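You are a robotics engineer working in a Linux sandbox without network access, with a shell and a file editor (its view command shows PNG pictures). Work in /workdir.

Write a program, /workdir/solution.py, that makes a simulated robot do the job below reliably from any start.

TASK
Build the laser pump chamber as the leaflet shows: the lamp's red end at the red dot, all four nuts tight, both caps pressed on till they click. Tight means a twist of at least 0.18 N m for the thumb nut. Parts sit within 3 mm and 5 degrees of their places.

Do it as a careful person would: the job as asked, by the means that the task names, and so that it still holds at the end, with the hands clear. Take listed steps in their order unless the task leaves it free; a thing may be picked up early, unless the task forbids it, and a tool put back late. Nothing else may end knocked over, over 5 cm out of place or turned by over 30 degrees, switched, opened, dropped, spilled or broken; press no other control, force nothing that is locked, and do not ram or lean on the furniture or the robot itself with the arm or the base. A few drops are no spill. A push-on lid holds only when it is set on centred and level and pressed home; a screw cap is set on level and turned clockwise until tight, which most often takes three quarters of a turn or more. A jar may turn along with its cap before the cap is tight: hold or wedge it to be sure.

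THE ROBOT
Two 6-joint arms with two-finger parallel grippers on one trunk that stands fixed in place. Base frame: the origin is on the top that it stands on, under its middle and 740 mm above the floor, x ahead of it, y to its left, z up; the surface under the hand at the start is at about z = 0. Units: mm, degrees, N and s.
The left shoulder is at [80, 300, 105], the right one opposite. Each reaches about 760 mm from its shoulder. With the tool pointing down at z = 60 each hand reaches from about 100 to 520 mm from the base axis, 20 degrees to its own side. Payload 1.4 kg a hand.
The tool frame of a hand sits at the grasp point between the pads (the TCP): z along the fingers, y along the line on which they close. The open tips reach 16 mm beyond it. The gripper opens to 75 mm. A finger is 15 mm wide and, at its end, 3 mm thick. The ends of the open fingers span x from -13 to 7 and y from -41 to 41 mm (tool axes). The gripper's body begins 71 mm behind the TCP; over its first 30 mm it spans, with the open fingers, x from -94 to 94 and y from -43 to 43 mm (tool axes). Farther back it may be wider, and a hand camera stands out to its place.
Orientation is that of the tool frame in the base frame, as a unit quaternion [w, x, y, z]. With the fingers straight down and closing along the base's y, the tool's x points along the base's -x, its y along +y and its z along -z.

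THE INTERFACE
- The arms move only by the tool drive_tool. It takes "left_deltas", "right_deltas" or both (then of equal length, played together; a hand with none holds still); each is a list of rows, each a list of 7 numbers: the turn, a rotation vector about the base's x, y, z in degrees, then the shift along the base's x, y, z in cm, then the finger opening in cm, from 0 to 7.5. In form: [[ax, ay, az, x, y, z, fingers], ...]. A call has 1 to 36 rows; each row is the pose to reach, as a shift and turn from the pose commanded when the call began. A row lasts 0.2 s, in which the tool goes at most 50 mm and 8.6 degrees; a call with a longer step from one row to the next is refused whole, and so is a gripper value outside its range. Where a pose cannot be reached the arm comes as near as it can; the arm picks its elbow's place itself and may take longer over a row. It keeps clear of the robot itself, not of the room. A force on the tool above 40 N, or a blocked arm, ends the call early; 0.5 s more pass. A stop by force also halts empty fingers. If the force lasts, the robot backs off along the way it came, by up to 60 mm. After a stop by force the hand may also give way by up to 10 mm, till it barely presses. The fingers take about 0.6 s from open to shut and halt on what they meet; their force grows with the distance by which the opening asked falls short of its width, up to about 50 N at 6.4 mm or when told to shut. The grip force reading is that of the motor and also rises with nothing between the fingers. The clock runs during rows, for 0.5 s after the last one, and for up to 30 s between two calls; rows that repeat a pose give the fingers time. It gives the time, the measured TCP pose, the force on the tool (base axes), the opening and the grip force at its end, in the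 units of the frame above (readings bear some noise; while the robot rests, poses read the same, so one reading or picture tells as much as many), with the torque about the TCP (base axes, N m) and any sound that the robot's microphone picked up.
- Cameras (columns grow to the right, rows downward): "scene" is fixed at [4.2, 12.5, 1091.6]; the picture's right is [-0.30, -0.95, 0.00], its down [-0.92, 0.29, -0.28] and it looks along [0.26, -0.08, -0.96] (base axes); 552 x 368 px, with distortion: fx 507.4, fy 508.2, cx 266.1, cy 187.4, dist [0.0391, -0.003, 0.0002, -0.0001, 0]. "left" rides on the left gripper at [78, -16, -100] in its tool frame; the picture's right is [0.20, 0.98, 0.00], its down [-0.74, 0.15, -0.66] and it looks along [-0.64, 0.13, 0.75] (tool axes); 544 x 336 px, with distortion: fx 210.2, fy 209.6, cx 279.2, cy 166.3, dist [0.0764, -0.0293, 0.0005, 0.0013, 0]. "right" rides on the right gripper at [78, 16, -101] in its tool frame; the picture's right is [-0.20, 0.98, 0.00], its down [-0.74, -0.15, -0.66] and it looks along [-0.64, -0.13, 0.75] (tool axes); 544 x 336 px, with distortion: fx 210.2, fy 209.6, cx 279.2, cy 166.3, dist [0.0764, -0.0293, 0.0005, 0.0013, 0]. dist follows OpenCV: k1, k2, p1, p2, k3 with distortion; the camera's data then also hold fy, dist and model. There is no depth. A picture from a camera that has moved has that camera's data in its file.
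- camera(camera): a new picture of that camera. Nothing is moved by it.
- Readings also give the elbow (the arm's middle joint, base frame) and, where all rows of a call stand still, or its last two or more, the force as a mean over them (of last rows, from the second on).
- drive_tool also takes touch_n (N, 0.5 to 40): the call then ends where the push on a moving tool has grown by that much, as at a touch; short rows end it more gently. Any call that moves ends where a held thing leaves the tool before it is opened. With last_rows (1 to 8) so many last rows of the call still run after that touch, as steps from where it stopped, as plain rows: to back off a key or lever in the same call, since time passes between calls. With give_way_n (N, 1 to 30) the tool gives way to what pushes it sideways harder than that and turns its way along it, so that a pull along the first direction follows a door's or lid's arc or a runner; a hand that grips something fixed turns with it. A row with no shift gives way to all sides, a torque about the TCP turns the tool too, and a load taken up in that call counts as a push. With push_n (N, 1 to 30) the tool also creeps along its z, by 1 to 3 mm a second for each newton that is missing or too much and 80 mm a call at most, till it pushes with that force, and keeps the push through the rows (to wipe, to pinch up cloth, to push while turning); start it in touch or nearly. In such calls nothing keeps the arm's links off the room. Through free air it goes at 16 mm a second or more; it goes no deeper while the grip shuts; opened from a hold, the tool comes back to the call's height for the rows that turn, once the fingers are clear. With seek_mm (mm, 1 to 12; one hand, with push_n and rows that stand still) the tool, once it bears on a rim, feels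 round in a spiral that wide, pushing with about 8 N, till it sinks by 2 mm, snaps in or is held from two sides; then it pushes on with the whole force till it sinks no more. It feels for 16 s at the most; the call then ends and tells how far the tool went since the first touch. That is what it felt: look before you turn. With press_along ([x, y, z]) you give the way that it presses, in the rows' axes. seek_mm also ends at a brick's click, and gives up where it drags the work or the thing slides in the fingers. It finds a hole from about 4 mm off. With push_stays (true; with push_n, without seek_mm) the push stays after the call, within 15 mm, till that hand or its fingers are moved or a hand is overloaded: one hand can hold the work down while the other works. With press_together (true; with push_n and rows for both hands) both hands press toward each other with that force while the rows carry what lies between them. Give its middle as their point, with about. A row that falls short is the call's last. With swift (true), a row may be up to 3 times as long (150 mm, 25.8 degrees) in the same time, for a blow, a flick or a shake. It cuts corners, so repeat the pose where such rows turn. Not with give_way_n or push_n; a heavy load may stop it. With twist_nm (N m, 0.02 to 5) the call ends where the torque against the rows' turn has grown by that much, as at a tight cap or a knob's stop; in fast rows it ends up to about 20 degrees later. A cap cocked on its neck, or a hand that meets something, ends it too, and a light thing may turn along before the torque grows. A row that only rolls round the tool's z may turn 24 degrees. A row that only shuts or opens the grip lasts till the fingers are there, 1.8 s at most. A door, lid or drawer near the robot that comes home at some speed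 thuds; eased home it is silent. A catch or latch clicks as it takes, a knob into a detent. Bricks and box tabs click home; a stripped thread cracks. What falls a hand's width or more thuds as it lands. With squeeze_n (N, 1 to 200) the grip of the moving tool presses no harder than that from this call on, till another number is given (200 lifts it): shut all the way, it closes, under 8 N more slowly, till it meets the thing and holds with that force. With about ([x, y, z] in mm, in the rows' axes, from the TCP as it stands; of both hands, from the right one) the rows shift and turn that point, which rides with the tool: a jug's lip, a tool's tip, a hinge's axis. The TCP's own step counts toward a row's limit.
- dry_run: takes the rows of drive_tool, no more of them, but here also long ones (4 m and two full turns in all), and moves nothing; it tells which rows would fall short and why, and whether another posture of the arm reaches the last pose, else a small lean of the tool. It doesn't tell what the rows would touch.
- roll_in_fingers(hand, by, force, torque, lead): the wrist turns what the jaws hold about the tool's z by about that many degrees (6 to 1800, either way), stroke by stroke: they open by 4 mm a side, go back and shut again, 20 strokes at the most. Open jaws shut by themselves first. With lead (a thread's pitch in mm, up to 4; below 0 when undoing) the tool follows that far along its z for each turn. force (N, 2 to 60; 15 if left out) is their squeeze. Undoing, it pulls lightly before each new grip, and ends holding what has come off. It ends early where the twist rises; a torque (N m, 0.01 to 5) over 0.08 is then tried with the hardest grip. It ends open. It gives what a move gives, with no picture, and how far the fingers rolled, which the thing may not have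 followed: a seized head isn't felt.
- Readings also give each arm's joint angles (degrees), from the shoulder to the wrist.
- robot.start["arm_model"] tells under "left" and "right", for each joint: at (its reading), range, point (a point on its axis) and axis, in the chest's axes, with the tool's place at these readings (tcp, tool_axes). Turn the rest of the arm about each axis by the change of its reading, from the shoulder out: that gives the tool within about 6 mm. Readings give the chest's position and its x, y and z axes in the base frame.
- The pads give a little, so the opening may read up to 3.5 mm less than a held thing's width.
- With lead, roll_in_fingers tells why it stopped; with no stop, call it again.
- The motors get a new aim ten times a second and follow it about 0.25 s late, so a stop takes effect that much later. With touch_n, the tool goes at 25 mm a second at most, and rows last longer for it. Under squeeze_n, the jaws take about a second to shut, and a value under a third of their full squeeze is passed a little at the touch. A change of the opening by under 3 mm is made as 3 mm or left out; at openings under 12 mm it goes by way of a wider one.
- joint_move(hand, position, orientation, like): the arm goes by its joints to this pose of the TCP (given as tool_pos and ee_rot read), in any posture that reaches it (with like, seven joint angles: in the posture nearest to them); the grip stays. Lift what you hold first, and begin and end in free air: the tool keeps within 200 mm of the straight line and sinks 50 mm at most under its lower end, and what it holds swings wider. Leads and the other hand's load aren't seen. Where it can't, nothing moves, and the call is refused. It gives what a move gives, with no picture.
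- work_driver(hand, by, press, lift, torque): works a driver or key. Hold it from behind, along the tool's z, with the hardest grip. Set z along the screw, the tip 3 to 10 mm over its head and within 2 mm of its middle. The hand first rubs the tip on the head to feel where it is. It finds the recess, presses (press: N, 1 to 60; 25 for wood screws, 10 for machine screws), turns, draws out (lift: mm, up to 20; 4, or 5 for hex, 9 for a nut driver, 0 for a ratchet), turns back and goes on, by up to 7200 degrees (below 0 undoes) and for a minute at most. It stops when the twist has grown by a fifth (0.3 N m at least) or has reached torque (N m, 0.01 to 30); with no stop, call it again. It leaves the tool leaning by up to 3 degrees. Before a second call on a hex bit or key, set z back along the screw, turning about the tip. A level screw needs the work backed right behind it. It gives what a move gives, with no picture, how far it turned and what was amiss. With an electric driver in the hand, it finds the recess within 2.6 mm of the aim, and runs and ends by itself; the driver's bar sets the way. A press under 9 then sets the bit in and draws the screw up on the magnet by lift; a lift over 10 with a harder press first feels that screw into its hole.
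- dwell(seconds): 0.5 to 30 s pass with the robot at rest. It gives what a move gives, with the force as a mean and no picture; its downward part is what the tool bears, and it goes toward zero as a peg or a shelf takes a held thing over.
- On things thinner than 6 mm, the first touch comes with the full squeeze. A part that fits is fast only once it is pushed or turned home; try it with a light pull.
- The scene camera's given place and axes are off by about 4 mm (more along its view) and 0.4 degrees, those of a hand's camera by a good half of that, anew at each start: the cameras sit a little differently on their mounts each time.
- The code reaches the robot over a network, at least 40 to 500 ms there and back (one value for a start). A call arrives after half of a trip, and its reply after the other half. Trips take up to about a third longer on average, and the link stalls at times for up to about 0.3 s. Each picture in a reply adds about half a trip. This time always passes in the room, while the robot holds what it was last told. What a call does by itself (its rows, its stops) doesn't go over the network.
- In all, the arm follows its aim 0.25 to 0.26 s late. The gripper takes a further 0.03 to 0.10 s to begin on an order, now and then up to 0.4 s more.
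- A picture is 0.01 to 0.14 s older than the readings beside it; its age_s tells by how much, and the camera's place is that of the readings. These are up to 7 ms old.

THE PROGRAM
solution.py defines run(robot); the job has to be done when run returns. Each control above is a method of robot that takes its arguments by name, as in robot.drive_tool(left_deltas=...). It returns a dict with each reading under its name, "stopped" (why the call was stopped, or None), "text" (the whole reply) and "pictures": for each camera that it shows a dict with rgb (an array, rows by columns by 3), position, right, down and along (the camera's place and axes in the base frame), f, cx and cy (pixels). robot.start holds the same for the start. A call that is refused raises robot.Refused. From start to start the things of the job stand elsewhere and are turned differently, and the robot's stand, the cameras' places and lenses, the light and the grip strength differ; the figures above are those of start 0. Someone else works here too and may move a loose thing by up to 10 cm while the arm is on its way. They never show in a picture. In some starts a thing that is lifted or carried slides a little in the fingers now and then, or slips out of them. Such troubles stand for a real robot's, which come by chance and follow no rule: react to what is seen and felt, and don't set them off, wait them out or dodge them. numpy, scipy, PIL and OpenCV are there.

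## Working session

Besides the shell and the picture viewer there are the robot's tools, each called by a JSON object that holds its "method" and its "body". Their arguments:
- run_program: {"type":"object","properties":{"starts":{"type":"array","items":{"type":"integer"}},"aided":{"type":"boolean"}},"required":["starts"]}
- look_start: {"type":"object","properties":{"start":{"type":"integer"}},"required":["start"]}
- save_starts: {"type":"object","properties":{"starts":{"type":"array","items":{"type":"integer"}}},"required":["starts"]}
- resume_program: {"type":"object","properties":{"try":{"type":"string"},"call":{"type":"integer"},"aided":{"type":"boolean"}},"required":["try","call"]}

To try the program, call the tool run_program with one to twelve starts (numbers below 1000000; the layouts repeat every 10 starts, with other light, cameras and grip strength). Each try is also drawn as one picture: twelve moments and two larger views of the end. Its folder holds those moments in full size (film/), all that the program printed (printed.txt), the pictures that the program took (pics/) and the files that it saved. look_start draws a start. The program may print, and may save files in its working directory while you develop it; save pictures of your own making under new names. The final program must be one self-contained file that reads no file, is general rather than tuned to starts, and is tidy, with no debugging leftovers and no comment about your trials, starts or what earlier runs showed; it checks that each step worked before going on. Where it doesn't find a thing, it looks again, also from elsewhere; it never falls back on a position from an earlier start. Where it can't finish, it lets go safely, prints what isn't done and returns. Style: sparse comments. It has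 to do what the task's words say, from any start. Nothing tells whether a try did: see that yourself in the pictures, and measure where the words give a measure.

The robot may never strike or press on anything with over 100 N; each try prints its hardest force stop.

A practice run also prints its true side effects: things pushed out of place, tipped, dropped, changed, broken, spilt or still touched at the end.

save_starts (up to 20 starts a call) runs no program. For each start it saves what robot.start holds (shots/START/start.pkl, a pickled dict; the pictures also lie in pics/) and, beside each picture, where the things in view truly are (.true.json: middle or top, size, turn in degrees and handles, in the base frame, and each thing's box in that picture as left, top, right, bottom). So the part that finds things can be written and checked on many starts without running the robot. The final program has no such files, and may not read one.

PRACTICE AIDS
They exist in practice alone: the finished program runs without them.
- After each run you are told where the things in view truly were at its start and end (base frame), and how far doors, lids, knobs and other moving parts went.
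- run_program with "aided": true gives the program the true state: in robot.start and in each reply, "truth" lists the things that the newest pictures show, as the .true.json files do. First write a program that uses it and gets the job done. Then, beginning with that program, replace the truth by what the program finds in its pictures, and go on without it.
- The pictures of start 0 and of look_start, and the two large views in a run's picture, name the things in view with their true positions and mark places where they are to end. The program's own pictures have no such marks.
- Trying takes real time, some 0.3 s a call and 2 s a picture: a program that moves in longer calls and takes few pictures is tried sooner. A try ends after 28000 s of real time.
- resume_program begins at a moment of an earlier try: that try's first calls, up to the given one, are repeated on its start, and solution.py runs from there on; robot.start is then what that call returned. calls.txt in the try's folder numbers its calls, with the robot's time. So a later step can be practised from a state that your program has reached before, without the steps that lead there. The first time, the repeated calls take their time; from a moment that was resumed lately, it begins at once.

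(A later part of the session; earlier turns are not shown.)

```bash
cd /workdir; cat dev/p4_arm.py dev/p5_world.py
```

```text
# ---------------------------------------------------------------- arms

class Retry(Exception):
    """A step went wrong in a way that another go may mend; where is the pose at which a part got lost."""

    def __init__(self, text, where=None):
        super().__init__(text)
        self.where = where


class Arm(Chain):
    """Moves one hand. Poses are where the tool truly is, as far as that has been learnt."""

    STIFFNESS = np.array([85, 85, 85, 10, 9, 9])  # N m per radian
    SWINGS = np.outer(np.repeat([1, -0.75, 0.55, -0.4, 0.25, -0.1, 0], 2), [0.55, 1.2, 1.2, 0.9, 0.7, 0.6])

    def __init__(self, robot, side):
        super().__init__(robot.start, side)
        self.robot, self.side = robot, side
        self.sign = 1 if side == 'left' else -1
        self.q = self.home.copy()
        self.opening, self.clicked, self.touching = 75.0, False, False
        self.kind = self.held = self.grey = None
        self.take(robot.start)
        self.aim = self.read
        picture = robot.start['pictures'][side]
        axes = Rotation.from_matrix(np.array([picture['right'], picture['down'], picture['along']]).T)
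        self.mount = inv(self.read) @ frame(axes.as_matrix(), picture['position'])

    def take(self, reply):
        w, x, y, z = reply[self.side + '_ee_rot']
        self.read = frame(Rotation.from_quat([x, y, z, w]).as_matrix(), reply[self.side + '_tool_pos'])
        rough = np.array(reply[self.side + '_joint angles'])[self.joints]
        motors = self.solve([self.read], self.nominal, rough, margin=-20)[0][0]
        self.q = np.clip(self.q, motors - self.PLAY, motors + self.PLAY)
        self.gap, self.torque = reply[self.side + '_finger_gap'], reply[self.side + '_moment'][2]
        self.force = np.array(reply[self.side + '_contact_force'])
        self.stopped, self.short = reply['stopped'], 'out of reach' in reply['text']
        self.clicked |= any(sound in str(reply.get('heard')) for sound in ('snap', 'click'))
        if reply.get('heard') or self.stopped or self.short:
            note('EVENT', reply.get('heard'), str(self.stopped)[:90], self.short)
        if self.stopped or self.short:
            self.aim = self.read
        if self.kind and (self.gap < 4 or 'left the tool' in str(self.stopped)):
            kind, self.kind = self.kind, None
            raise Retry(f'the {kind.name} slipped out of the fingers', self.pose @ self.held)

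    @property
    def pose(self):
        return self.actual([self.q])[0][0]

    def call(self, control, deltas, **options):
        rows = [[*map(float, d[3:]), *map(float, d[:3] / 10), self.opening / 10] for d in deltas]
        try:
            return control(**{self.side + '_deltas': rows}, **options)
        except self.robot.Refused as refusal:
            raise Retry(f'a move was refused: {refusal}') from None

    def drive(self, path, in_touch=False, **options):
        """In free air each drive makes up for the lag of the last; in touch that would pile up force."""
        lead = self.PLAY * np.tanh(np.diff(np.vstack([self.q, path]), axis=0) / 0.05)
        frames = [self.aim if in_touch or self.touching else self.read]
        for goal in self.nominal(path + lead)[0]:
            start, step = frames[-1], offset(frames[-1], goal)
            n = 1 + int(max(norm(step[:3]) / 45, norm(step[3:]) / 8.3))
            frames += [nudge(start, step * (i + 1) / n) for i in range(n)]
        self.touching = in_touch
        for i in range(1, len(frames), 35):
            deltas = list(offset(frames[i - 1], np.array(frames[i:i + 35])))
            reply = self.call(self.robot.drive_tool, deltas + deltas[-1:], **options)
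            self.q, self.aim = path[-1] - 2 * lead[-1], frames[-1]
            self.take(reply)
            if self.stopped or self.short:
                break

    def play(self, path, speed=30, **options):
        """Drives through rows of joint angles at about speed mm a row."""
        path = np.vstack([self.q, path])
        frames = self.nominal(path)[0]
        steps = offset(frames[:-1], frames[1:])
        cost = np.max([np.linalg.norm(steps[:, :3], axis=1) / speed, np.linalg.norm(steps[:, 3:], axis=1) / 6,
                       np.abs(np.diff(path, axis=0)).max(1) / 9], 0)
        done = np.r_[0, np.cumsum(cost + 1e-6)]
        n = math.ceil(done[-1] * 1.25)
        t = np.arange(1, n + 1) / n
        t = done[-1] * (t - 0.24 * np.sin(2 * math.pi * t) / (2 * math.pi))
        self.drive(np.array([np.interp(t, done, joint) for joint in path.T]).T, **options)

    def reaches(self, poses):
        """Whether the arm gets through these poses without meeting the robot itself."""
        stops = self.solve(poses, firmness=1)[0]
        path = np.vstack([np.linspace(self.q, stops[0], 8)[1:], stops[1:]])
        return 'meet' not in self.call(self.robot.dry_run, offset(self.read, self.nominal(path)[0]))['text']

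    def near(self, poses):
        return self.solve(poses, start=self.q, firmness=2, margin=1.5)[0]

    def place_on(self, path):
        return int(np.abs(path - self.q).max(1).argmin())

    def line(self, goal, speed=20, **options):
        """Goes straight to a pose; the tool leans if it has to."""
        start = self.pose
        step = offset(start, goal)
        n = 1 + int(norm(step) / 15)
        self.play(self.near([nudge(start, step * (i + 1) / n) for i in range(n)]), speed, **options)

    def settle(self, goal, within):
        for _ in range(2):
            miss = offset(self.pose, goal)
            if norm(miss[:2]) > within or abs(miss[2]) > 2 * within or norm(miss[3:]) > 1.2 * within:
                self.line(goal)

    def centre(self, goal):
        """Comes to rest at a nearby pose in dying swings, which leaves no joint held off by its friction."""
        self.drive(self.near([goal]) + self.SWINGS)

    def rub(self, pose, widths, heights, heading=0.0):
        """Sweeps to and fro through a pose, in ever other directions, while sinking."""
        t = np.arange(1, 36)
        sweep = np.linspace(*widths, 35) * np.sin(t * math.pi / 3.5)
        z = np.interp(t, (0, 27, 35), heights)
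        shifts = np.c_[sweep * np.cos(heading + 0.2 * t), sweep * np.sin(heading + 0.2 * t), z]
        self.drive(self.near([at(*shift) @ pose for shift in shifts]), in_touch=True)

    def bear(self, pose, forces):
        """Pushes straight down at a pose, a force a row, by loading each joint's spring with its share."""
        q = self.near([pose])
        levers = -np.degrees(self.nominal(q)[1][0, 2]) / 1000
        self.drive(q + np.degrees(np.outer(forces, levers / self.STIFFNESS)), in_touch=True)

    def relax(self):
        self.line(self.pose, in_touch=True)

    def grip(self, opening, squeeze=200):
        self.opening = float(min(opening, 75))
        self.take(self.call(self.robot.drive_tool, np.zeros((2, 6)), squeeze_n=squeeze))

    def look(self):
        view = View(self.robot.camera(camera=self.side)['pictures'][self.side])
        view.q, view.gap = self.q, self.gap
        if self.grey is not None:
            self.prepare(view)
        return view

    def prepare(self, view):
        view.pose = self.actual([view.q])[0][0] @ self.mount
        view.free &= ~view.silhouette(hand_solids(view.gap), view.pose @ inv(self.mount), 3)
        view.classify(self.grey)

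    def find_mount(self, views):
        """Fits the camera's place on the hand to the fingers, which stand out in the mean of the pictures."""
        view = copy.copy(views[0])
        view.image, view.pose = np.mean([v.image for v in views], 0), np.eye(4)
        fingers = finger_edges(75)
        starts = [(0, 0, 0)] + list(itertools.product((-2.5, 2.5), repeat=3))
        x, share = max((fit([view], lambda x: [(fingers, inv(nudge(self.mount, x)), True)], [2.5] * 3 + [0.15] * 3,
                            (10, 6, 4, 3, 2, 2), [*s, 0, 0, 0]) for s in starts), key=lambda r: r[1])
        note('mount', share, x)
        if share > 0.6:
            self.mount = nudge(self.mount, x)


# ---------------------------------------------------------------- the table

class Seat:
    """A place in the assembly, in the base's frame; found is where its part was last seen."""

    def __init__(self, kind, x, y, z, name=''):
        self.kind, self.local, self.found, self.fast = kind, at(x, y, z), None, False
        self.name = f'{name} {kind.name}'.strip()


class Table:
    """Where the base, the loose parts and the obstacles are."""

    def __init__(self):
        self.base, self.leaflet, self.rests, self.floating = None, None, [], True
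        self.sightings, self.fallen = [], set()  # (quality, kind, pose); kinds
        sides = (('right', -54), ('left', 54))
        self.seats = [Seat(SADDLE, 0, y, 0, side) for side, y in sides]
        self.seats += [Seat(FLAT, 0, 0, 0), Seat(ROD, 13, 0, 23.5), Seat(LAMP, -13, 0, 23.5), Seat(ARCH, 0, 0, 10)]
        self.seats += [Seat(CLAMP, 0, y, 24, side) for side, y in sides] + [Seat(COVER, 0, 0, 42)]
        self.seats += [Seat(NUT, x, y, 50, f"{'far' if x > 0 else 'near'} {'left' if y > 0 else 'right'}") for x, y in STUDS]
        self.seats += [Seat(kind, *SPOTS[colour]) for colour, kind in CAPS.items()]

    def assembly(self, base=None):
        base = self.base if base is None else base
        return [(BASE, base)] + [(s.kind.shape, base @ s.found) for s in self.seats if s.found is not None]

    def wall_room(self, poses, points):
        """How far the points stay from the wall on the right, for each of the poses."""
        return (poses[:, 1, :3] @ points.T).min(1) + poses[:, 1, 3] - self.base[1, 3] + WALL

    def wanted(self):
        return collections.Counter(seat.kind for seat in self.seats if seat.found is None)

    def loose(self):
        """The best sightings that fit together, no more of a kind than are still to be built in."""
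        chosen, wanted = [], self.wanted()
        for _, kind, pose in sorted(self.sightings, key=lambda s: -s[0]):
            if wanted[kind] and not any(overlap(kind, pose, *other) for other in chosen):
                chosen.append((kind, pose))
                wanted[kind] -= 1
        return chosen

    def poses(self, kind):
        return [pose for k, pose in self.loose() if k is kind]

    def forget(self, kind, pose):
        self.sightings = [s for s in self.sightings if not overlap(kind, pose, *s[1:])]

    def find_base(self, arm, view):
        """Finds the base from scratch by its blue and its orange disc."""
        fits = []
        for blue, orange in itertools.product(view.blobs('blue', PLATE), view.blobs('orange', PLATE)):
            d = blue - orange
            if abs(norm(d) - 214) < 30 and d[1] > 0:
                guess = at(*(blue + orange) / 2, math.degrees(math.atan2(-d[0], d[1]))) @ at(-30, 0)
                x, share = best_fit([view], lambda x: [(BASE, nudge(guess, x), True)], [6, 6, 6, 3.5, 3.5, 3], 40,
                                    (12, 8, 5, 3, 2, 2))
                fits.append((share, nudge(guess, x)))
        share, seen = max(fits, key=lambda f: f[0], default=(0, None))
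        if share > 0.5:
            if self.base is None:
                self.base = at(*seen[:2, 3], PLATE, yaw_of(seen))
            self.learn(arm, view, seen)
        return share > 0.5

    def learn(self, arm, view, seen):
        in_tool = arm.mount @ inv(view.pose) @ seen
        self.base = arm.learn(view.q, in_tool, self.base, 100 if self.floating else 1e-3)
        tool = arm.actual([view.q])[0][0]
        view.pose = tool @ arm.mount
        return tool @ in_tool

    def sight_base(self, arm, view, slack=1.0, extra=()):
        """Improves the arm's model from the base, if that is in view. Returns the base as seen."""
        hiding = [(shape, m, False) for shape, m in extra]
        if arm.kind:
            hiding.append((arm.kind.shape, view.pose @ inv(arm.mount) @ arm.held, False))

        def items(x):
            return [(shape, m @ at(x[6], x[7], 0, x[8]) if shape is COVER.shape else m, shape in (BASE, COVER.shape))
                    for shape, m in self.assembly(nudge(self.base, x))] + hiding
        if sum(len(o[1]) for o in view.outlines(items(np.zeros(9)))) < 70 or view.distance(self.base) > 300:
            return None
        sigma = np.r_[slack * np.array([2, 2, 2, 0.6, 0.6, 0.5]), 0.4, 0.4, 0.3]
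        x, share = best_fit([view], items, sigma, 5, enough=0.6)
        if share < 0.6 or norm(x) > 3: note('base', share, x)
        return self.learn(arm, view, nudge(self.base, x)) if share > 0.45 else None

    def find_leaflet(self, views):
        """Finds the foot of the leaflet, which leans backwards behind the base."""
        maps = np.array([view.from_above(view.colours['grey'] | view.colours['white'], 0) for view in views])
        white = (maps > 0.7).sum(0) > (maps < 0.1).sum(0)
        x, y = self.base[:2, 3]
        white &= (GRID[..., 0] > x + 130) & (np.abs(GRID[..., 1] - y) < 300)
        rows = np.flatnonzero(white.sum(1) * CELL > 200)
        if len(rows) > 3:
            x, y = GRID[rows[0], 0, 0] - 190, np.percentile(GRID[rows[3], white[rows[3]], 1], (2, 98)).mean()
        self.leaflet = np.array([(x + 190 + 0.75 * z, y + side, z) for z in (0, 250) for side in (-218, 218)])

    def masked(self, view, things):
        view = copy.copy(view)
        view.free = view.free & ~view.silhouette([self.leaflet], np.eye(4))
        for shape, m in things:
            view.hide(shape, m)
        return view

    def scan(self, view):
        """Takes up the loose parts that a picture shows, and drops the sightings that it belies."""
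        view = self.masked(view, self.assembly())
        found = []
        for kind, count in self.wanted().items():
            for lie in kind.lies if kind in self.fallen else kind.lies[:1]:
                for guess in view.search(kind, lie, 3 if count == 1 else 8):
                    x, share = fit([view], lambda x: [(kind.shape, nudge(guess, x), True)],
                                   [5, 5, 1.5, 0.3, 0.3, 6], (6, 4, 3, 2))
                    pose = nudge(guess, x)
                    quality = share * np.prod(view.filling(kind, pose))
                    if quality > 0.27:
                        found.append((quality * min(1, 270 / view.distance(pose)), kind, pose))
        fresh = []
        for quality, kind, pose in sorted(found, key=lambda f: -f[0] * len(f[1].points) ** 0.15):
            if view.filling(kind, pose)[0] > 0.4:
                fresh.append((quality, kind, pose))
                view.hide(kind.shape, pose)
        for sighting in self.sightings:
            seen, right = view.filling(*sighting[1:])
            if seen < 0.6 or right > 0.3 or view.distance(sighting[2]) > 350:
                fresh.append(sighting)
        self.sightings = fresh

    def find_fallen(self, views, kind, spot):
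        """Takes up a part that may lie anyhow and on anything, from pictures of one spot."""
        things = self.assembly()
        alike = [(k.shape, m) for k, m in self.loose() if k.patches[0][0] == kind.patches[0][0]]
        views = [self.masked(view, alike + [thing for thing in things if thing[0] is kind.shape]) for view in views]
        around = np.linalg.norm(np.mgrid[0:800, -600:600].T - spot, axis=2).T < 50
        levels = [z for z, _ in collections.Counter(self.heights()[around].round()).most_common(3) if z > 0]
        guesses = [guess for view in views for lie in kind.lies for z in [0] + levels
                   for guess in view.search(kind, raised(lie, z), 2)]
        guesses += [raised(self.base @ seat.local, z) for seat in self.seats if seat.kind is kind and seat.found is None
                    for z in (0, 5, *kind.catches)]

        def judged(guess, sigma, tries):
            pose, share = fit_part(views, kind, guess, sigma, things, tries)
            seen, right = np.transpose([view.filling(kind, pose) for view in views])
            quality = share * np.average(right, weights=seen + 1e-6)
            items = [(kind.shape, pose, True)] + [(shape, m, False) for shape, m in things]
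            points = sum(len(outline[1]) for view in views for outline in view.outlines(items))
            sound = seen.max() > 0.5 and apply(pose, kind.shape.corners)[:, 2].min() > -5
            return sound * quality * math.sqrt(points), quality, pose
        found = sorted((judged(guess, [5, 5, 1.5, 0.7, 0.7, 6], 1) for guess in guesses
                        if norm(guess[:2, 3] - spot) < 130), key=lambda f: -f[0])
        note('fallen', len(guesses), len(found), levels, [fmt((s, q, m[:3, 3], tilt(m))) for s, q, m in found[:4]])
        loosened = [judged(pose, [5, 5, 5, 8, 8, 6], 6) for _, _, pose in found[:4]]
        note('  loose', [fmt((s, q, m[:3, 3], tilt(m))) for s, q, m in loosened])
        score, quality, pose = max(found[:1] + [(0.8 * f[0], *f[1:]) for f in loosened], key=lambda f: f[0],
                                   default=(0, 0, None))
        if score > 0 and quality > 0.27:
            self.sightings.append((1 + quality, kind, pose))

    def heights(self, without=None, floor=0.0):
        """A map of what stands on the table, in millimetre cells."""
        x, y = np.ogrid[0:800, -600:600]
        (foot, right, _), (_, left, _) = self.leaflet[:2]
        top = np.where((y > right) & (y < left), np.maximum(floor, 1.33 * (x - foot)), floor).astype(np.float32)
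        for shape, m in self.assembly() + self.rests + [(kind.shape, m) for kind, m in self.loose()]:
            if without and shape is without[0].shape and norm(offset(m, without[1])[:3]) < 5:
                continue
            for _, points in shape.solids:
                points = apply(m, points)
                lo, hi = np.clip([points[:, :2].min(0), points[:, :2].max(0) + 2] + MAP_ORIGIN, 0, top.shape).astype(int)
                patch = np.zeros(hi - lo, np.float32)
                hull = cv2.convexHull((8 * (points[:, :2] + MAP_ORIGIN - lo)[:, ::-1]).astype(np.int32))
                if patch.size:
                    cv2.fillConvexPoly(patch, hull, points[:, 2].max(), shift=3)
                    np.maximum(top[lo[0]:hi[0], lo[1]:hi[1]], patch, out=top[lo[0]:hi[0], lo[1]:hi[1]])
        return top


MAP_ORIGIN = np.array([0, 600])
WALL = 445


def overlap(kind_a, a, kind_b, b):
    between = (apply(b, kind_b.middle) - apply(a, kind_a.middle)) * [1, 1, 0]
    return any((np.abs(between @ m[:3, :3]) < kind.size / 2 + 4).all() for kind, m in ((kind_a, a), (kind_b, b)))


def widened(heights, by):
    return cv2.dilate(heights, cv2.getStructuringElement(cv2.MORPH_ELLIPSE, (2 * by + 1,) * 2))


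def headroom(heights, poses, points):
    """How far the lowest of the points stands over the map, for each of the poses."""
    world = points @ poses[:, :3, :3].transpose(0, 2, 1) + poses[:, None, :3, 3]
    cells = np.clip((world[..., :2] + MAP_ORIGIN).round(), 0, np.array(heights.shape) - 1).astype(int)
    return (world[..., 2] - heights[cells[..., 0], cells[..., 1]]).min(1)
```

```bash
cd /workdir; sed -n 1,300p dev/p6_job.py
```

```text
# ---------------------------------------------------------------- the job

SURVEY = [(385, 280, 118, 0, 3), (225, 260, 140, 0, -3), (225, 130, 135, 0, 0), (335, 54, 115, 0, 3),
          (335, 40, 114, 40, 0), (335, 70, 115, -90, 8), (345, 0, 115, -45, 12), (420, 60, 125, -20, 12), (430, 220, 130, 0, 15)]
FURTHER = [(300, 360, 125, 0, 0), (400, 360, 125, 0, 10), (300, 170, 125, 90, 0), (220, 60, 125, -70, 0), (220, 340, 125, 60, 0)]
PARK = (330, 340, 125, 0, 0)
ROLL = 64
LEANS = (0, 5, 10, 15, 20, 25, 30, -8, -16)
Plan = collections.namedtuple('Plan', 'cost arm kind pose width take put')


def station(arm, x, y, z, yaw, pitch):
    return tool_pose(x, arm.sign * y, z, arm.sign * yaw, pitch)


class Job:
    def __init__(self, robot):
        self.robot = robot
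        self.table = Table()
        self.arms = [Arm(robot, 'right'), Arm(robot, 'left')]

    def survey(self):
        table = self.table
        seen = []
        for arm in self.arms:
            views = []
            for place in SURVEY:
                arm.line(station(arm, *place), 35)
                views.append(arm.look())
            arm.line(station(arm, *PARK), 35)
            arm.find_mount(views)
            arm.grey = np.log(np.median(views[1].image) + 4)
            for view in views:
                arm.prepare(view)
            views = views[3:] + views[:3]
            table.floating = table.base is None
            if not any(table.find_base(arm, view) for view in views[:3]):
                raise Retry('the base was not found')
            for view in views[1:]:
                arm.prepare(view)
                table.sight_base(arm, view, 1.5)
            table.floating = False

            def colour(box, m):
                return np.log(4 + np.median(np.vstack(
                    [v.image[v.free & v.silhouette([box], m)] for v in views]), 0))
            plate = colour(corners((-25, -95, 0), (25, 95, 0)), table.base)
            arm.grey = plate - plate.mean() + colour(corners((150, -420, 0), (510, 370, 0)), np.eye(4)).mean()
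            for view in views:
                arm.prepare(view)
            seen += views
        table.find_leaflet(seen)
        for view in seen:
            table.scan(view)
        table.rests = [(REST, pose) for kind, pose in table.loose() if kind.axis == 1]
        note('world', table.base[:3, 3], table.leaflet[:2], [(k.name, m[:3, 3].round().tolist(), round(yaw_of(m))) for k, m in table.loose()])

    def search(self, kind, where):
        """Looks for a part from one place after another, beginning near where it was lost."""
        stops = [(arm, station(arm, *place)) for arm in self.arms for place in SURVEY + FURTHER]
        if where is not None:
            stops.sort(key=lambda stop: norm(apply(stop[1], (-30, 0, 0))[:2] - where[:2, 3]))
        for arm, pose in stops:
            if self.table.poses(kind):
                return
            try:
                self.travel(arm, pose, 75)
            except Retry:
                continue
            view = arm.look()
            self.table.sight_base(arm, view)
            self.table.scan(view)
            note('search', arm.side, pose[:3, 3], len(self.table.poses(kind)))

    def examine(self, kind, where):
        """Looks from several sides at the place where a part has fallen."""
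        table, spot = self.table, apply(where, kind.middle)[:2]
        table.fallen.add(kind)
        table.forget(kind, where)
        arm, maps = self.arms[int(spot[1] > 0)], self.maps()
        z = 60 + max(20, widened(maps[0], 30)[tuple((spot.clip(-599, 599) + MAP_ORIGIN).astype(int))])
        tools = np.array([tool_pose(*spot + shift, z, yaw, lean) for yaw in range(-180, 180, 20) for lean in (0, 15)
                          for shift in ((0, 0), (-50, 0), (0, 50))])
        costs = self.costs(arm, tools, 0, 75, maps) + np.linalg.norm(tools[:, :2, 3] - spot, axis=1) / 10
        views = []
        while len(views) < 3 and np.isfinite(costs).any():
            tool = tools[costs.argmin()]
            costs[tools[:, :3, 1] @ tool[:3, 1] > 0.6] = np.inf
            with contextlib.suppress(Retry):
                self.travel(arm, tool, 75)
                views.append(arm.look())
                table.sight_base(arm, views[-1])
        if views:
            table.find_fallen(views, kind, spot)
        for pose in table.poses(kind):
            for view in views: shot(view, [(kind.shape, pose, True)])
            note('  lies', pose[:3, 3], tilt(pose), truth(views[-1], kind, pose))

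    # ------------------------------------------------------------ moving about

    def travel(self, arm, goal, opening=None):
        """Goes to a pose by the lowest way that clears everything."""
        self.make_way(arm)
        self.go(arm, goal, opening)

    def make_way(self, arm):
        for other in self.arms:
            if other is not arm and other.sign * other.pose[1, 3] < 300:
                self.park(other)

    def park(self, arm):
        self.go(arm, station(arm, *PARK))

    def go(self, arm, goal, opening=None):
        end = arm.solve([goal], firmness=1)[0][0]
        points = hand_points(round(max(arm.gap, opening or 0)))
        if arm.kind:
            points = np.vstack([points, apply(arm.held, arm.kind.points)])
        heights = widened(self.table.heights(floor=28), 11)
        step = offset(arm.pose, goal)
        qs = np.linspace(arm.q, end, 3 + int(norm(step[:3]) / 12 + np.abs(end - arm.q).max() / 5))
        ground = arm.actual(qs)[0]
        detour = np.zeros((len(qs), 2))  # to the left, and up
        slope = 7 * np.maximum(np.abs(np.subtract.outer(*[np.arange(len(qs))] * 2)) - 2, 0)[..., None]

        def shifted(poses, shifts, start):
            return arm.solve(np.array([at(0, *shift) for shift in shifts]) @ poses, start=start, firmness=0.5)[0]
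        for _ in range(5):
            path = shifted(ground, detour, qs)
            poses = arm.actual(path)[0]
            room = np.minimum(headroom(heights, poses, points), arm.wrist_room(heights, path))
            short = np.c_[14 - self.table.wall_room(poses, points), 9 - room]
            if short.max() < 1:
                break
            detour = np.maximum(detour, (detour + short - slope).max(1))
        rise = shifted(ground[0], np.linspace(0, detour[0], 4)[1:], arm.q)
        fall = shifted(ground[-1], np.linspace(detour[-1], 0, 4)[1:], end)
        if opening and detour[0, 1] > 5:
            arm.play(rise)
            rise = rise[-1:]
        arm.opening = float(opening or arm.opening)
        arm.play(np.vstack([rise, path, fall]), 32)
        goal = arm.actual([end])[0][0]
        if not arm.stopped and 5 < norm(offset(arm.pose, goal)) < 25:
            note('lagging', offset(arm.pose, goal), arm.force)
            arm.play([end])
        if arm.stopped or norm(offset(arm.pose, goal)) > 12:
            if arm.short:
                arm.line(nudge(arm.pose, [*40 * unit(arm.pose[:2, 3] - arm.points[0, :2]), 20, 0, 0, 0]))
            raise Retry(f'the {arm.side} arm was held up on its way')

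    # ------------------------------------------------------------ planning

    def maps(self, without=None):
        floor = min(0, apply(without[1], without[0].points)[:, 2].min()) if without else 0
        heights = self.table.heights(without, floor)
        return [widened(heights, by) for by in (1, 2, 4, 7)]

    def costs(self, arm, tools, rise, gap, maps):
        """What speaks against each tool pose: joints near their limits, or little room for the hand."""
        spots = (tools @ np.array([[-22, 0, -70, 1], [-44, 0, -135, 1], [90, 0, -95, 1]]).T)[:, :2]
        body = np.minimum(np.linalg.norm(spots - arm.points[0, :2, None], axis=1), spots[:, 0] + 15)
        cost = np.maximum(0, [135, 135, 90] - body).max(1) / 6
        for poses in (tools, raised(tools, rise)):
            q, miss = arm.solve(poses)
            margin = np.minimum(q - arm.low, arm.high - q).min(1)
            cost += np.where(arm.wrist_room(maps[2], q) < 0, np.inf, 0)
            cost += np.where(miss > 0.2, np.inf, 0.7 * np.maximum(0, 8 - margin) + np.abs(q[:, 5]) / 150)
        room = self.table.wall_room(tools, hand_points(gap))
        cost += np.where(room < 6, np.inf, np.maximum(0, 25 - room) / 4)
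        for heights, price in zip(maps, (np.inf, 5, 2, 1)):
            open_ = np.flatnonzero(np.isfinite(cost))
            cost[open_] += np.where(headroom(heights, tools[open_], hand_points(gap)) < 1.5, price, 0)
        sight = np.linspace(arm.mount[:3, 3], (14, 0, -2), 20)
        return cost + 4 * (headroom(maps[1], raised(tools, rise), sight) < 5)

    def blindness(self, arm, tools):
        """A price for poses from which the camera sees little of the base."""
        cameras = tools @ arm.mount
        ahead = (unit(self.table.base[:3, 3] - cameras[:, :3, 3]) * cameras[:, :3, 2]).sum(1)
        return np.maximum(0, np.degrees(np.arccos(ahead)) - 35) / 12

    def plans(self, kind, pose, goal):
        """The ways to take a part from pose to goal."""
        maps = self.maps((kind, pose))
        for arm, (index, (point, yaw, width)) in itertools.product(self.arms, enumerate(kind.grips)):
            leans = [(lean, flip) for lean in LEANS for flip in ((0, 180) if len(kind.spins) == 1 or point[0] else (0,))]
            grasps = np.array([at(*point) @ tool_pose(0, 0, 5.5 * abs(math.sin(math.radians(lean))), yaw + flip, lean)
                               @ at(0, 0, -16) for lean, flip in leans])
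            total = np.array([0.15 * abs(lean) + 0.3 * index for lean, _ in leans])
            choice = []
            for place, rise, gap in ((pose, 30, width + 16), (goal, kind.entry + 7, width + 9)):
                tools = place @ np.array(kind.spins) @ grasps[:, None]
                cost = self.costs(arm, tools.reshape(-1, 4, 4), rise, gap, maps).reshape(len(grasps), -1)
                if kind is NUT and place is goal:
                    stroke = np.maximum.accumulate([np.roll(cost, i, 1) for i in range(12)])
                    cost = stroke[4] + 0.5 * np.isinf(stroke).sum(0)
                if place is goal:
                    cost += self.blindness(arm, raised(tools.reshape(-1, 4, 4), rise)).reshape(cost.shape)
                total += cost.min(1) + abs(place[1, 3] - 300 * arm.sign) / 200
                choice.append(tools[np.arange(len(tools)), cost.argmin(1)])
            for i in np.flatnonzero(np.isfinite(total)):
                yield Plan(total[i], arm, kind, pose, width, choice[0][i], choice[1][i])

    def rolls(self, kind, pose):
        """The ways to roll a toppled part at a free spot, by as much as makes it fall onto its next face."""
        maps = self.maps((kind, pose))
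        taken = widened(maps[0], 14)
        on_side = 45 < tilt(pose) < 135
        x, y, _ = pose[:3, 2 if on_side else 1]
        middle = at(*apply(pose, kind.middle), math.degrees(math.atan2(-x, y)))
        starts = middle @ np.array(kind.spins[:1] if on_side else kind.spins)
        width = round(kind.size[2 if on_side else 1])
        spots = np.array([at(x, y, 0, yaw) for x in range(200, 480, 30) for y in range(-360, 380, 30)
                          if taken[x, y + MAP_ORIGIN[1]] < 1 for yaw in range(0, 360, 30)])
        for arm, yaw, lean in itertools.product(self.arms, (0, 180), (0, 12)):
            grasp = tool_pose(0, 0, 1, yaw, lean) @ at(0, 0, -16)
            costs = self.costs(arm, starts @ grasp, 30, width + 16, maps)
            if np.isinf(costs.min()):
                continue
            start, rolled = starts[costs.argmin()], twist([0, 0, 0, ROLL, 0, 0])
            part = apply(rolled @ inv(start) @ pose, kind.shape.corners)
            lift = -min(part[:, 2].min(), apply(rolled @ grasp, hand_points(width))[:, 2].min())
            tools = spots[headroom(taken, spots, part * [1, 1, 0]) > -1] @ raised(rolled @ grasp, lift)
            total = sum(self.costs(arm, raised(tools, 4) @ at(0, 0, -back), 30, width, maps) for back in (0, 35))
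            total += costs.min() + lean / 4 + np.abs(tools[:, 1, 3] - 300 * arm.sign) / 100
            total += np.linalg.norm(tools[:, :3, 3] - start[:3, 3], axis=1) / 100
            for i in np.argsort(total)[:10]:
                if np.isfinite(total[i]):
                    yield Plan(total[i] + 30, arm, kind, pose, width, start @ grasp, tools[i])

    def choose(self, plans, whim):
        for plan in sorted(plans, key=lambda p: p.cost + whim * RANDOM.random())[:30]:
            self.make_way(plan.arm)
            over = raised(plan.take, 38)
            if plan.arm.reaches([over, plan.take, over, raised(plan.put, 40), plan.put, plan.put @ at(0, 0, -40)]):
                note('plan', plan.kind.name, plan.cost, plan.arm.side, 180 - tilt(plan.take), (inv(plan.pose) @ plan.take)[:3, 3], yaw_of(plan.take), yaw_of(plan.put))
                return plan
        return None

    # ------------------------------------------------------------ picking

    def refit(self, view, kind, pose, sigma, base=None):
        """Finds a part near where it is thought to be. Returns its pose and how well the picture agrees."""
        found, share = fit_part([view], kind, pose, sigma, self.table.assembly(base))
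        seen, right = view.filling(kind, found)
        note('refit', kind.name, share, seen, right, offset(pose, found), truth(view, kind, found))
        shot(view, [(kind.shape, found, True)] + [(*other, False) for other in self.table.assembly(base)])
        return found, share if right > 0.2 or seen < 0.15 or share > 0.6 else 0

    def pick(self, plan):
        table, arm, kind, pose = self.table, plan.arm, plan.kind, plan.pose
        grasp = inv(pose) @ plan.take
        self.travel(arm, raised(plan.take, 38), min(75, plan.width + 30))
        view = arm.look()
        table.sight_base(arm, view)
        found, share = self.refit(view, kind, pose, [4, 4, 1.5, 0.4, 0.4, 3])
        table.forget(kind, pose)
        if share < 0.3:
            table.scan(view)
            raise Retry(f'the {kind.name} is not where it was', pose)
        arm.opening = float(plan.width + 16)
        arm.line(raised(found @ grasp, 24))
        arm.line(raised(found @ grasp, 1), touch_n=12)
        miss = offset(arm.pose, found @ grasp)
        if norm(miss) > 8:
            arm.line(raised(arm.pose, 30))
            raise Retry(f'the {kind.name} did not come between the fingers', found)
        pose, share = self.refit(arm.look(), kind, found, [1.5, 1.5, 1, 0.3, 0.3, 1])
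        pose = pose if share > 0.35 else found
        arm.settle(pose @ grasp, 0.8)
        arm.grip(0, kind.squeeze)
        note('gripped', miss, offset(arm.pose, pose @ grasp), arm.gap)
        if abs(arm.gap - plan.width + 0.7) > 3:
            arm.grip(plan.width + 16)
            arm.line(raised(arm.pose, 30))
            raise Retry(f'the fingers did not close on the {kind.name}', pose)
        held = inv(arm.pose) @ pose
        arm.kind, arm.held, arm.match = kind, nudge(held, offset(held, inv(grasp)) * [0, 1, 0, 1, 0, 1]), 0
        self.origin = pose
        arm.line(raised(arm.pose, 28))
        self.check_hold(arm, arm.look())

    def check_hold(self, arm, view, others=(), wide=True):
        """Finds how the part sits in the fingers, where it may have slid."""
        kind, tool = arm.kind, view.pose @ inv(arm.mount)

        def items(x):
            return [(kind.shape, tool @ nudge(arm.held, x), True)] + [(shape, m, False) for shape, m in others]
        x, share = best_fit([view], items, [1, 0.5, 0.7, 0.6, 1.5, 0.6], 4)
        if wide and share < max(0.45, 0.7 * arm.match):
            slid, better = best_fit([view], items, [5, 0.5, 5, 0.6, 8, 0.6], 30, enough=0.7)
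            note('  wide', x, share, slid, better)
            if better > max(0.55, 1.6 * share):
                x, share = slid, better
        arm.held, arm.match = nudge(arm.held, x), share
        note('hold', kind.name, share, x, arm.gap, truth(view, kind, tool @ arm.held))
        shot(view, items(np.zeros(6)))
```

```bash
cd /workdir; sed -n 301,600p dev/p6_job.py; cat dev/devrun.py dev/ed.py dev/x5.py
```

```text
    # ------------------------------------------------------------ placing

    def sight_seat(self, arm, local, wide=True):
        """The tool pose that seats the held part, from one picture of both the part and the base."""
        view = arm.look()
        base = self.table.sight_base(arm, view)
        base = self.table.base if base is None else base
        self.check_hold(arm, view, self.table.assembly(base), wide)
        return base @ arm.kind.align(local, inv(base) @ arm.pose @ arm.held) @ inv(arm.held)

    def lower(self, arm, goal):
        """Lets the held part down to its seat, and rubs it in where it catches."""
        def height():
            return arm.pose[2, 3] - goal[2, 3]
        depth = arm.kind.depth
        arm.line(raised(goal, arm.kind.entry + 4), 10)
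        for level in arm.kind.catches:
            if height() > level - 2.5:
                arm.line(raised(goal, level - 5), 10, in_touch=True, touch_n=12)
                note('  down', level, offset(arm.pose, goal))
            for rubs in range(5):
                if height() < max(level - 3.5, depth + 2.2):
                    break
                if rubs == 4:
                    return False
                arm.rub(raised(goal, height()), (4 + rubs, 4 + rubs), (1.5, -3, -6), rubs)
                note('  rub', level, offset(arm.pose, goal))
        if height() > depth + 6:
            arm.line(raised(goal, depth + 2), 10, in_touch=True, touch_n=12)
        arm.rub(raised(goal, depth), (5, 2), (2, -2, -3.5))
        note('  home', offset(arm.pose, goal))
        return height() < depth + 3

    def is_seated(self, arm, seat):
        miss = offset(arm.pose @ inv(self.sight_seat(arm, seat.local, False)) @ self.table.base @ seat.local,
                      self.table.base @ seat.local)
        note('  seated', miss)
        return norm(miss[:2]) < 3 and miss[2] > -2 and norm(miss[3:]) < 3

    def press_on(self, arm, goal):
        """Presses on a cap with shut fingertips, ever harder, till it clicks."""
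        pose, force = raised(goal, 19), 0
        arm.line(raised(pose, 9))
        arm.grip(0, 30)
        arm.centre(raised(pose, 9))
        arm.line(raised(pose, 1), 5)
        note('  on top', offset(arm.pose, pose))
        while not arm.clicked and force < 44 and not arm.stopped:
            arm.bear(pose, np.linspace(force, force + 6, 4))
            force += 6
            note('  press', force, offset(arm.pose, pose), arm.force)
        if not arm.stopped:
            arm.bear(pose, np.linspace(force, 0, 6))
        arm.line(raised(pose, 16))
        return arm.clicked

    def stroke(self, arm, nut):
        """Joint angles for the longest clockwise turn of the held nut."""
        tools = np.array([nut @ at(0, 0, 0, 7.5 * i) @ inv(arm.held) for i in range(24, -25, -1)])
        blocked = np.flatnonzero(np.isinf(self.costs(arm, tools, 3, 35, self.maps())))
        first, last = max(blocked[blocked < 24], default=-1) + 1, min(blocked[blocked > 24], default=49)
        return arm.solve(tools[max(min(first, 24), min(last - 26, 24)):last][:35], firmness=2, margin=1.5)[0]

    def start_thread(self, arm, goal):
        """Turns a nut into its thread, and tries with a light pull whether it has taken."""
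        path = self.stroke(arm, raised(goal @ arm.held, 3))
        note('  window', len(path), arm.place_on(path))
        arm.drive(path[arm.place_on(path):], in_touch=True)
        start = arm.pose
        arm.bear(start, (-3, -6, -9, -9))
        rise = arm.pose[2, 3] - start[2, 3]
        arm.bear(start, (-4, 0))
        note('  pulled', rise)
        return rise < 6

    def tighten(self, arm, goal):
        """Runs a nut down stroke by stroke till it is tight."""
        path = self.stroke(arm, raised(goal @ arm.held, 2.5))
        turned, drags, snug = 0, [], False
        while turned < 9 * 360:
            arm.grip(35)
            arm.drive(path[arm.place_on(path)::-1])
            arm.settle(arm.actual(path[:1])[0][0], 1.5)
            if (snug or turned > 6.3 * 360) and self.torque_up(arm, path, np.median([0.04] + drags[:6])) > 0.26:
                return True
            arm.grip(0, 28)
            if arm.gap < 20:
                break
            arm.drive(path[arm.place_on(path):], in_touch=True, twist_nm=0.15)
            snug = bool(arm.stopped)
            drags += [] if snug else [arm.torque]
            turned += 7.5 * arm.place_on(path) + 5
            note('  stroke', turned, arm.torque, arm.gap, offset(arm.pose, arm.actual(path[-1:])[0][0]))
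        return False

    def torque_up(self, arm, path, drag):
        """Twists on slowly with the hardest grip. Returns the torque reached beyond the wrist's own drag."""
        arm.grip(0)
        readings = [0]
        for t in np.arange(0.4, min(4.1, len(path) - 1), 0.4):
            arm.drive(np.array([[np.interp(t, range(len(path)), joint) for joint in path.T]]), in_touch=True)
            readings.append(arm.torque - drag)
            if min(readings[-2:]) > 0.31:
                break
        note('  torque', drag, np.array(readings) * 10)
        arm.relax()
        return np.mean(readings[-2:])

    def let_go(self, arm, rise):
        arm.kind = None
        arm.relax()
        arm.grip(arm.gap + 9)
        arm.line(raised(arm.pose, rise))

    def place(self, arm, seat, tool):
        table, kind = self.table, seat.kind
        goal = table.base @ kind.align(seat.local, inv(table.base) @ tool @ arm.held) @ inv(arm.held)
        hover = raised(goal, kind.entry + 12)
        self.travel(arm, hover)
        arm.clicked = False
        for aside in (0, 0, 1.3, 1.3):
            arm.centre(hover)
            goal = at(*aside * unit(RANDOM.normal(size=2))) @ self.sight_seat(arm, seat.local)
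            if self.lower(arm, goal) and (self.start_thread(arm, goal) if kind is NUT else
                                          kind.axis == 2 or self.is_seated(arm, seat)):
                break
            note('  AGAIN', truth(arm.look(), kind, arm.pose @ arm.held))
            arm.line(raised(arm.pose, hover[2, 3] - arm.pose[2, 3]), 10, in_touch=True)
            arm.line(hover)
        else:
            raise Retry(f'the {kind.name} does not go into its seat')
        seat.found = kind.align(seat.local, inv(table.base) @ arm.pose @ arm.held)
        arm.kind = None
        self.fasten(arm, seat, goal)

    def fasten(self, arm, seat, goal):
        """Finishes a part that the hand has brought to its seat, and leaves it."""
        kind = seat.kind
        fast = kind is not NUT or self.tighten(arm, goal)
        self.let_go(arm, kind.entry + 16)
        if kind in CAPS.values():
            fast = self.press_on(arm, goal)
        seat.fast = fast
        miss = self.inspect(arm, seat)
        if miss is None and not fast:
            seat.found = None
            raise Retry(f'the {kind.name} has left its seat', self.table.base @ seat.local)
        if miss is not None and (np.abs(miss) > [2.9, 2.9, 3.5, 4, 4, 4]).any():
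            seat.fast = False
        if not seat.fast:
            raise Retry(f'the {kind.name} is not home yet')

    def inspect(self, arm, seat):
        """Looks at a part that is built in. Returns how far it is off its place, if it is seen."""
        table, kind, local = self.table, seat.kind, seat.found
        view = arm.look()
        seat.found = None
        base = table.sight_base(arm, view, extra=[(kind.shape, table.base @ local)])
        base = table.base if base is None else base
        pose, share = self.refit(view, kind, base @ local, [1.5, 1.5, 2, 1, 1, 1], base)
        seat.found = kind.align(inv(base) @ pose, local) if share > 0.4 else local
        note('PLACED', seat.name, seat.fast, share, offset(local, seat.found), truth(view, kind, None))
        return offset(kind.align(seat.local, seat.found), seat.found) if share > 0.4 else None

    def revisit(self, seat, whim):
        """Brings an open hand over a part that is built in. Returns the arm and its pose for the grip."""
        pose = self.table.base @ seat.found
        plan = self.choose(self.plans(seat.kind, pose, pose), whim)
        if plan is None:
            raise Retry(f'the {seat.name} is out of reach')
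        arm, over = plan.arm, raised(plan.put, seat.kind.entry + 16)
        self.travel(arm, over, plan.width + 12)
        arm.centre(over)
        self.inspect(arm, seat)
        arm.held = inv(plan.put) @ pose
        return arm, self.table.base @ seat.found @ inv(arm.held)

    def make_room(self, seat, whim):
        """Slides the arched reflector away from a clamp's seat, which its end may overhang."""
        arch, side = next(s for s in self.table.seats if s.kind is ARCH), np.sign(seat.local[1, 3])
        if side * arch.found[1, 3] > (-0.5 if whim else 0.8):
            arm, tool = self.revisit(arch, whim)
            arm.line(raised(tool, 1), touch_n=12)
            arm.grip(0, 20)
            arm.line(at(0, -10 * side) @ tool, 4, in_touch=True)
            self.let_go(arm, 32)
            self.inspect(arm, arch)

    def roll_over(self, plan):
        arm = plan.arm
        self.travel(arm, raised(plan.put, 30))
        arm.line(raised(plan.put, 8))
        arm.line(raised(plan.put, -7), 4, touch_n=10)
        note('  set down', offset(arm.pose, plan.put), arm.force)
        shot(arm.look(), [])
        where, arm.kind = arm.pose @ arm.held, None
        arm.relax()
        arm.opening = arm.gap + 10
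        arm.line(raised(arm.pose, 4 * abs(arm.pose[2, 1])), 2)
        shot(arm.look(), [])
        arm.line(arm.pose @ at(0, 0, -35), 8)
        shot(arm.look(), [])
        self.examine(plan.kind, where)

    def put_back(self, arm):
        """Sets the held part down where it came from."""
        goal = self.origin @ inv(arm.held)
        self.travel(arm, raised(goal, 25))
        arm.line(raised(goal, -3), touch_n=8)
        self.table.sightings.append((0.3, arm.kind, self.origin))
        self.let_go(arm, 30)

    def free_hands(self):
        for arm in self.arms:
            if arm.kind:
                self.put_back(arm)
            elif arm.touching or arm.gap < 60 and arm.pose[2, 3] < 110:
                self.let_go(arm, 10)

    def fetch(self, seat, where, whim):
        table, kind = self.table, seat.kind
        self.search(kind, where)
        if not table.poses(kind):
            raise Retry(f'the {kind.name} is nowhere to be seen')
        plan = self.choose([plan for pose in table.poses(kind)
                            for plan in self.plans(kind, pose, table.base @ seat.local)], whim)
        if plan is None:
            where = table.poses(kind)[0]
            table.forget(kind, where)
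            raise Retry(f'the {kind.name} cannot be gripped where it seems to lie', where)
        self.pick(plan)
        return plan

    def install(self, seat):
        table, kind, where = self.table, seat.kind, None
        for attempt in range(8):
            try:
                if attempt:
                    self.free_hands()
                if seat.found is not None:
                    arm, tool = self.revisit(seat, 2 * attempt)
                    if kind.axis == 2 and tilt(seat.found) < 6 and norm(offset(seat.local, seat.found)[:2]) < 2.9:
                        arm.line(raised(tool, 2), touch_n=12)
                        self.fasten(arm, seat, table.base @ kind.align(seat.local, seat.found) @ inv(arm.held))
                        return True
                    table.sightings.append((1, kind, table.base @ seat.found))
                    seat.found = None
                if kind is CLAMP:
                    self.make_room(seat, 2 * attempt)
                plan = self.fetch(seat, where, 2 * attempt)
                self.place(plan.arm, seat, plan.put)
                return True
            except Retry as trouble:
                print(f'Trouble with the {seat.name}: {trouble}.')
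                where = trouble.where if trouble.where is not None else where
        return False

    def work(self):
        if self.table.base is None:
            self.survey()
        for seat in self.table.seats:
            if not seat.fast:
                checkpoint(self)
                if not self.install(seat):
                    break
        for step in [self.free_hands] + [functools.partial(self.park, arm) for arm in self.arms]:
            try:
                step()
            except Retry as trouble:
                print(f'Trouble while clearing the hands: {trouble}.')
        left = [seat.name for seat in self.table.seats if not seat.fast]
        print('Not done: ' + ', '.join(left) + '.' if left else 'The pump chamber is built.')


def run(robot):
    Job(robot).work()
"""dev wrapper: loads the pieces, logs every call for offline replay"""
import sys,glob,pickle,time,os,traceback,numpy as np,cv2
sys.path.insert(0,'/workdir/dev');sys.path.insert(0,'/workdir')
import types
MOD=sys.modules['job']=types.ModuleType('job');G=MOD.__dict__;N=[0];N0=[0];SAVE=[None]
np.set_printoptions(suppress=True,linewidth=220,precision=2)
def fmt(a):
    if isinstance(a,(float,np.floating)):return f'{a:.2f}'
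    if isinstance(a,np.ndarray):return '['+' '.join(f'{x:.1f}' for x in a.ravel())+']'
    if isinstance(a,tuple):return '('+' '.join(fmt(x) for x in a)+')'
    return str(a)
LOG=[]
def note(*a):LOG.append(f'#{N[0]} '+' '.join(fmt(x) for x in a))
def draw(v,items,sc=2):
    im=cv2.resize(v.image.clip(0,255).astype(np.uint8),None,fx=sc,fy=sc,interpolation=cv2.INTER_CUBIC)
    for i,p,px,n in v.outlines(items):
        if 1:
            e,w=v.snap(px,n,2)
            for a,ee,ww in zip(px,e,w):
                c=(0,255,0) if ww>.4 and abs(ee)<.6 else (255,0,0) if ww>.4 else (0,120,255)
                cv2.circle(im,tuple(int(t) for t in ((a+.5)*sc-.5).round()),1,c,-1)
    return im[::-1,::-1,::-1]
SHOT=[None]
def shot(v,items):
    if SHOT[0]:cv2.imwrite(f'{SHOT[0]}/{N[0]:04d}_{len(os.listdir(SHOT[0]))}.jpg',draw(v,items))
class P(pickle.Pickler):
    def persistent_id(s,o):
        if isinstance(o,G['Kind']):return o.name
        if isinstance(o,(Rec,Replay)):return 'robot'
def checkpoint(job):
    note('CHECKPOINT')
    if SAVE[0]:P(open(f'{SAVE[0]}/state_{N[0]}.pkl','wb')).dump(job)
def restore(path,robot):
    kinds={k.name:k for k in list(G.values())+list(G['CAPS'].values()) if isinstance(k,G['Kind'])};kinds['robot']=robot
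    u=type('U',(pickle.Unpickler,),{'persistent_load':lambda s,n:kinds[n]})(open(path,'rb'))
    N[0]=N0[0]=int(path.split('_')[-1][:-4]);job=u.load()
    if 'patch' in G:G['patch'](job)
    return job
def go(robot,state):
    if state:restore(state,robot).work()
    else:G['run'](robot)
LAST=[None]
NAMES={'saddle':'saddle','clamp':'clamp','flat reflector':'flat','arched reflector':'arched','laser rod':'laser rod','lamp':'lamp','cover':'cover','thumb nut':'thumb nut','blue cap':'blue port','orange cap':'orange port'}
def truth(view,kind,pose):
    T=[t for t in (LAST[0] or []) if NAMES[kind.name] in t['name']]
    if not T:return ''
    p=(view.pose@[0,0,110,1])[:3] if pose is None else (pose@np.r_[(kind.points.min(0)+kind.points.max(0))/2,1])[:3]
    t=min(T,key=lambda t:np.linalg.norm(t['centre']-p))
    return 'T'+(fmt(np.array(t['centre'])) if pose is None else 'err'+fmt(p-t['centre']))+f"y{t['yaw']:.0f}t{t['tilt']}"
G.update(fmt=fmt,truth=truth,checkpoint=checkpoint,note=note,shot=shot,print=lambda *a:(note('PRINT',*a),print(*a)))
def load(extra=None):
    for f in sorted(glob.glob('/workdir/dev/p[0-9]_*.py'))+([extra] if extra else []):exec(compile(open(f).read(),f,'exec'),G)
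class Rec:
    def __init__(s,r):
        s.r=r;s.start=r.start;s.Refused=r.Refused;s.f=open('log.pkl','wb');pickle.dump(dict(r.start),s.f)
    def __getattr__(s,name):
        def call(**k):
            N[0]+=1
            try:o=getattr(s.r,name)(**k)
            except s.Refused as e:pickle.dump((name,k,str(e)),s.f);note('REFUSED',e);raise
            pickle.dump((name,k,dict(o)),s.f);s.f.flush();LAST[0]=o.get('truth');open('notes.txt','w').write('\n'.join(LOG)+'\n');return o
        return call
def read(d):
    f=open(d+'/log.pkl','rb');st=pickle.load(f);L=[]
    try:
        while 1:L.append(pickle.load(f))
    except EOFError:pass
    return st,L
class End(BaseException):pass
class Replay:
    class Refused(Exception):pass
    def __init__(s,d,upto=1e9):s.start,s.L=read(d);s.upto=upto
    def __getattr__(s,name):
        def call(**k):
            i=N[0]-N0[0]
            if i>=len(s.L) or N[0]>=s.upto or s.L[i][0]!=name:raise End()
            o=s.L[i][2];N[0]+=1
            if isinstance(o,str):raise s.Refused(o)
            LAST[0]=o.get('truth')
            return o
        return call
def main(robot,extra=None,state=None):
    if extra:open('extra.py','w').write(open(extra).read())
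    load(extra);t=time.process_time();SAVE[0]='.'
    if state:state=glob.glob('/workdir/runs/%s*/state_%d.pkl'%state)[0];open('from.txt','w').write(state)
    try:go(Rec(robot),state)
    except Exception:note(traceback.format_exc());print(traceback.format_exc()[-600:])
    finally:note('cpu',time.process_time()-t);open('notes.txt','w').write('\n'.join(LOG)+'\n')
if __name__=='__main__':
    load(sys.argv[1]+'/extra.py' if os.path.exists(sys.argv[1]+'/extra.py') else None);os.system('rm -rf /tmp/shots;mkdir -p /tmp/shots');SHOT[0]='/tmp/shots'
    d=sys.argv[1];state=open(d+'/from.txt').read() if os.path.exists(d+'/from.txt') else None
    R=Replay(d,int(sys.argv[2]) if len(sys.argv)>2 else 1e9)
    if len(sys.argv)>3:
        n0=int(state.split('_')[-1][:-4]) if state else 0
        c=[n for n in sorted(int(f.split('_')[-1][:-4]) for f in glob.glob(d+'/state_*.pkl')) if n<int(sys.argv[3])]
        if c:state=f'{d}/state_{c[-1]}.pkl';R.L=R.L[c[-1]-n0:]
    try:go(R,state)
    except End:pass
    finally:open('/tmp/notes.txt','w').write('\n'.join(LOG)+'\n')
def sub(f,a,b,n=1):
    s=open(f).read();assert a in s,(f,a);open(f,'w').write(s.replace(a,b,n))
def between(f,a,b,new):
    s=open(f).read();i=s.index(a);j=s.index(b,i) if b else len(s);open(f,'w').write(s[:i]+new+s[j:])
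p1,p2,p3,p4,p5,p6=['/workdir/dev/'+x+'.py' for x in('p1_geom','p2_vis','p3_kin','p4_arm','p5_world','p6_job')]
def patch(job):
    job.table.fallen=set();job.table.rests=[(REST,m) for k,m in job.table.loose() if k.axis==1]
    for a in job.arms:a.touching=False
    for s in job.table.seats:s.fast=s.found is not None
def work(self):
    table=self.table
    for kind in (SADDLE,CLAMP):
        pose=table.poses(kind)[0]
        for i in range(6 if kind is SADDLE else 4):
            try:
                plan=self.choose(self.rolls(kind,pose),0)
                if plan is None:note('NO PLAN');break
                self.pick(plan);self.roll_over(plan)
                where=plan.put
            except Retry as t:
                note('RETRY',t);where=t.where if t.where is not None else pose
                self.free_hands();self.examine(kind,where)
            new=min(table.poses(kind),key=lambda m:norm(m[:2,3]-where[:2,3]),default=None)
            if new is None:note('LOST');break
            note('RESULT',kind.name,tilt(pose),'->',tilt(new));pose=new
Job.work=work
```

```bash
cd /workdir; cat /tmp/t5.py; cat dev/sv.py; cat /tmp/t2.py; ls runs | tr '\n' ' '
```

```text
exec(open('/workdir/dev/sv.py').read())
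import time
for d in sys.argv[1:]:
    job,V,R=survey(d);t=time.time()
    for v in V:job.table.scan(v)
    L=job.table.loose();T=R.start.get('truth',[])
    bad=[]
    for k,m in L:
        c=apply(m,k.middle);tt=[t for t in T if devrun.NAMES[k.name] in t['name']]
        e=min([norm(c-t['centre']) for t in tt],default=-1)
        if e>7 or e<0:bad.append((k.name,c.round().tolist(),round(e)))
    print(d,len(L),'minq',round(min(max(q for q,kk,mm in job.table.sightings if mm is m) for k,m in L),2),bad,round(time.time()-t))
# survey replay: returns job + views
import sys;sys.path.insert(0,'/workdir/dev')
import devrun,glob,pickle
devrun.load();globals().update({k:v for k,v in devrun.G.items() if not k.startswith('__')})
def survey(d):
    devrun.N[0]=0;devrun.LOG.clear();R=devrun.Replay(d);job=Job(R);V=[]
    scan=Table.scan;Table.scan=lambda s,v,*a:V.append(v)
    try:job.survey()
    finally:Table.scan=scan
    return job,V,R
exec(open('/workdir/dev/sv.py').read())
import time
for d in sys.argv[1:]:
    job,V,R=survey(d)
    for v in V:job.table.scan(v)
    L=job.table.loose();print(d,len(L))
    for kind in (SADDLE,CLAMP,NUT,CAPS['blue']):
        m0=job.table.poses(kind)[0]
        for lie in kind.lies:
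            m=at(*m0[:2,3],0,yaw_of(m0))@lie
            job.table.forget(kind,m0);job.table.sightings.append((1,kind,m))
            t=time.time();P=list(job.rolls(kind,m))
            if P:
                p=min(P,key=lambda p:p.cost);print(kind.name,round(tilt(lie)),len(P),round(p.cost,1),p.arm.side,p.take[:3,3].round(),p.take[:3,2].round(1),p.put[:3,3].round(),p.put[:3,2].round(1),round(tilt(p.put@inv(p.take)@m)),round(time.time()-t,1))
            else:print(kind.name,round(tilt(lie)),'NONE')
002_start3 003_start0 004_start18 005_start0 005_start1 005_start17 005_start18 005_start19 005_start2 005_start3 005_start4 005_start5 005_start6 006_start18 007_start18 008_start18 009_start0 009_start18 009_start3 010_start0 010_start18 011_start18 012_start0 013_start0 013_start18 013_start2 014_start0 014_start18 015_start0 016_start18 017_start18 018_start0 018_start18 019_start0 019_start18 019_start2 020_start20 020_start21 020_start23 021_start31 021_start32 021_start34 021_start35 021_start36 021_start37 021_start38 021_start39 021_start40 021_start43 022_start36 023_start36 024_start36 025_start36 
```

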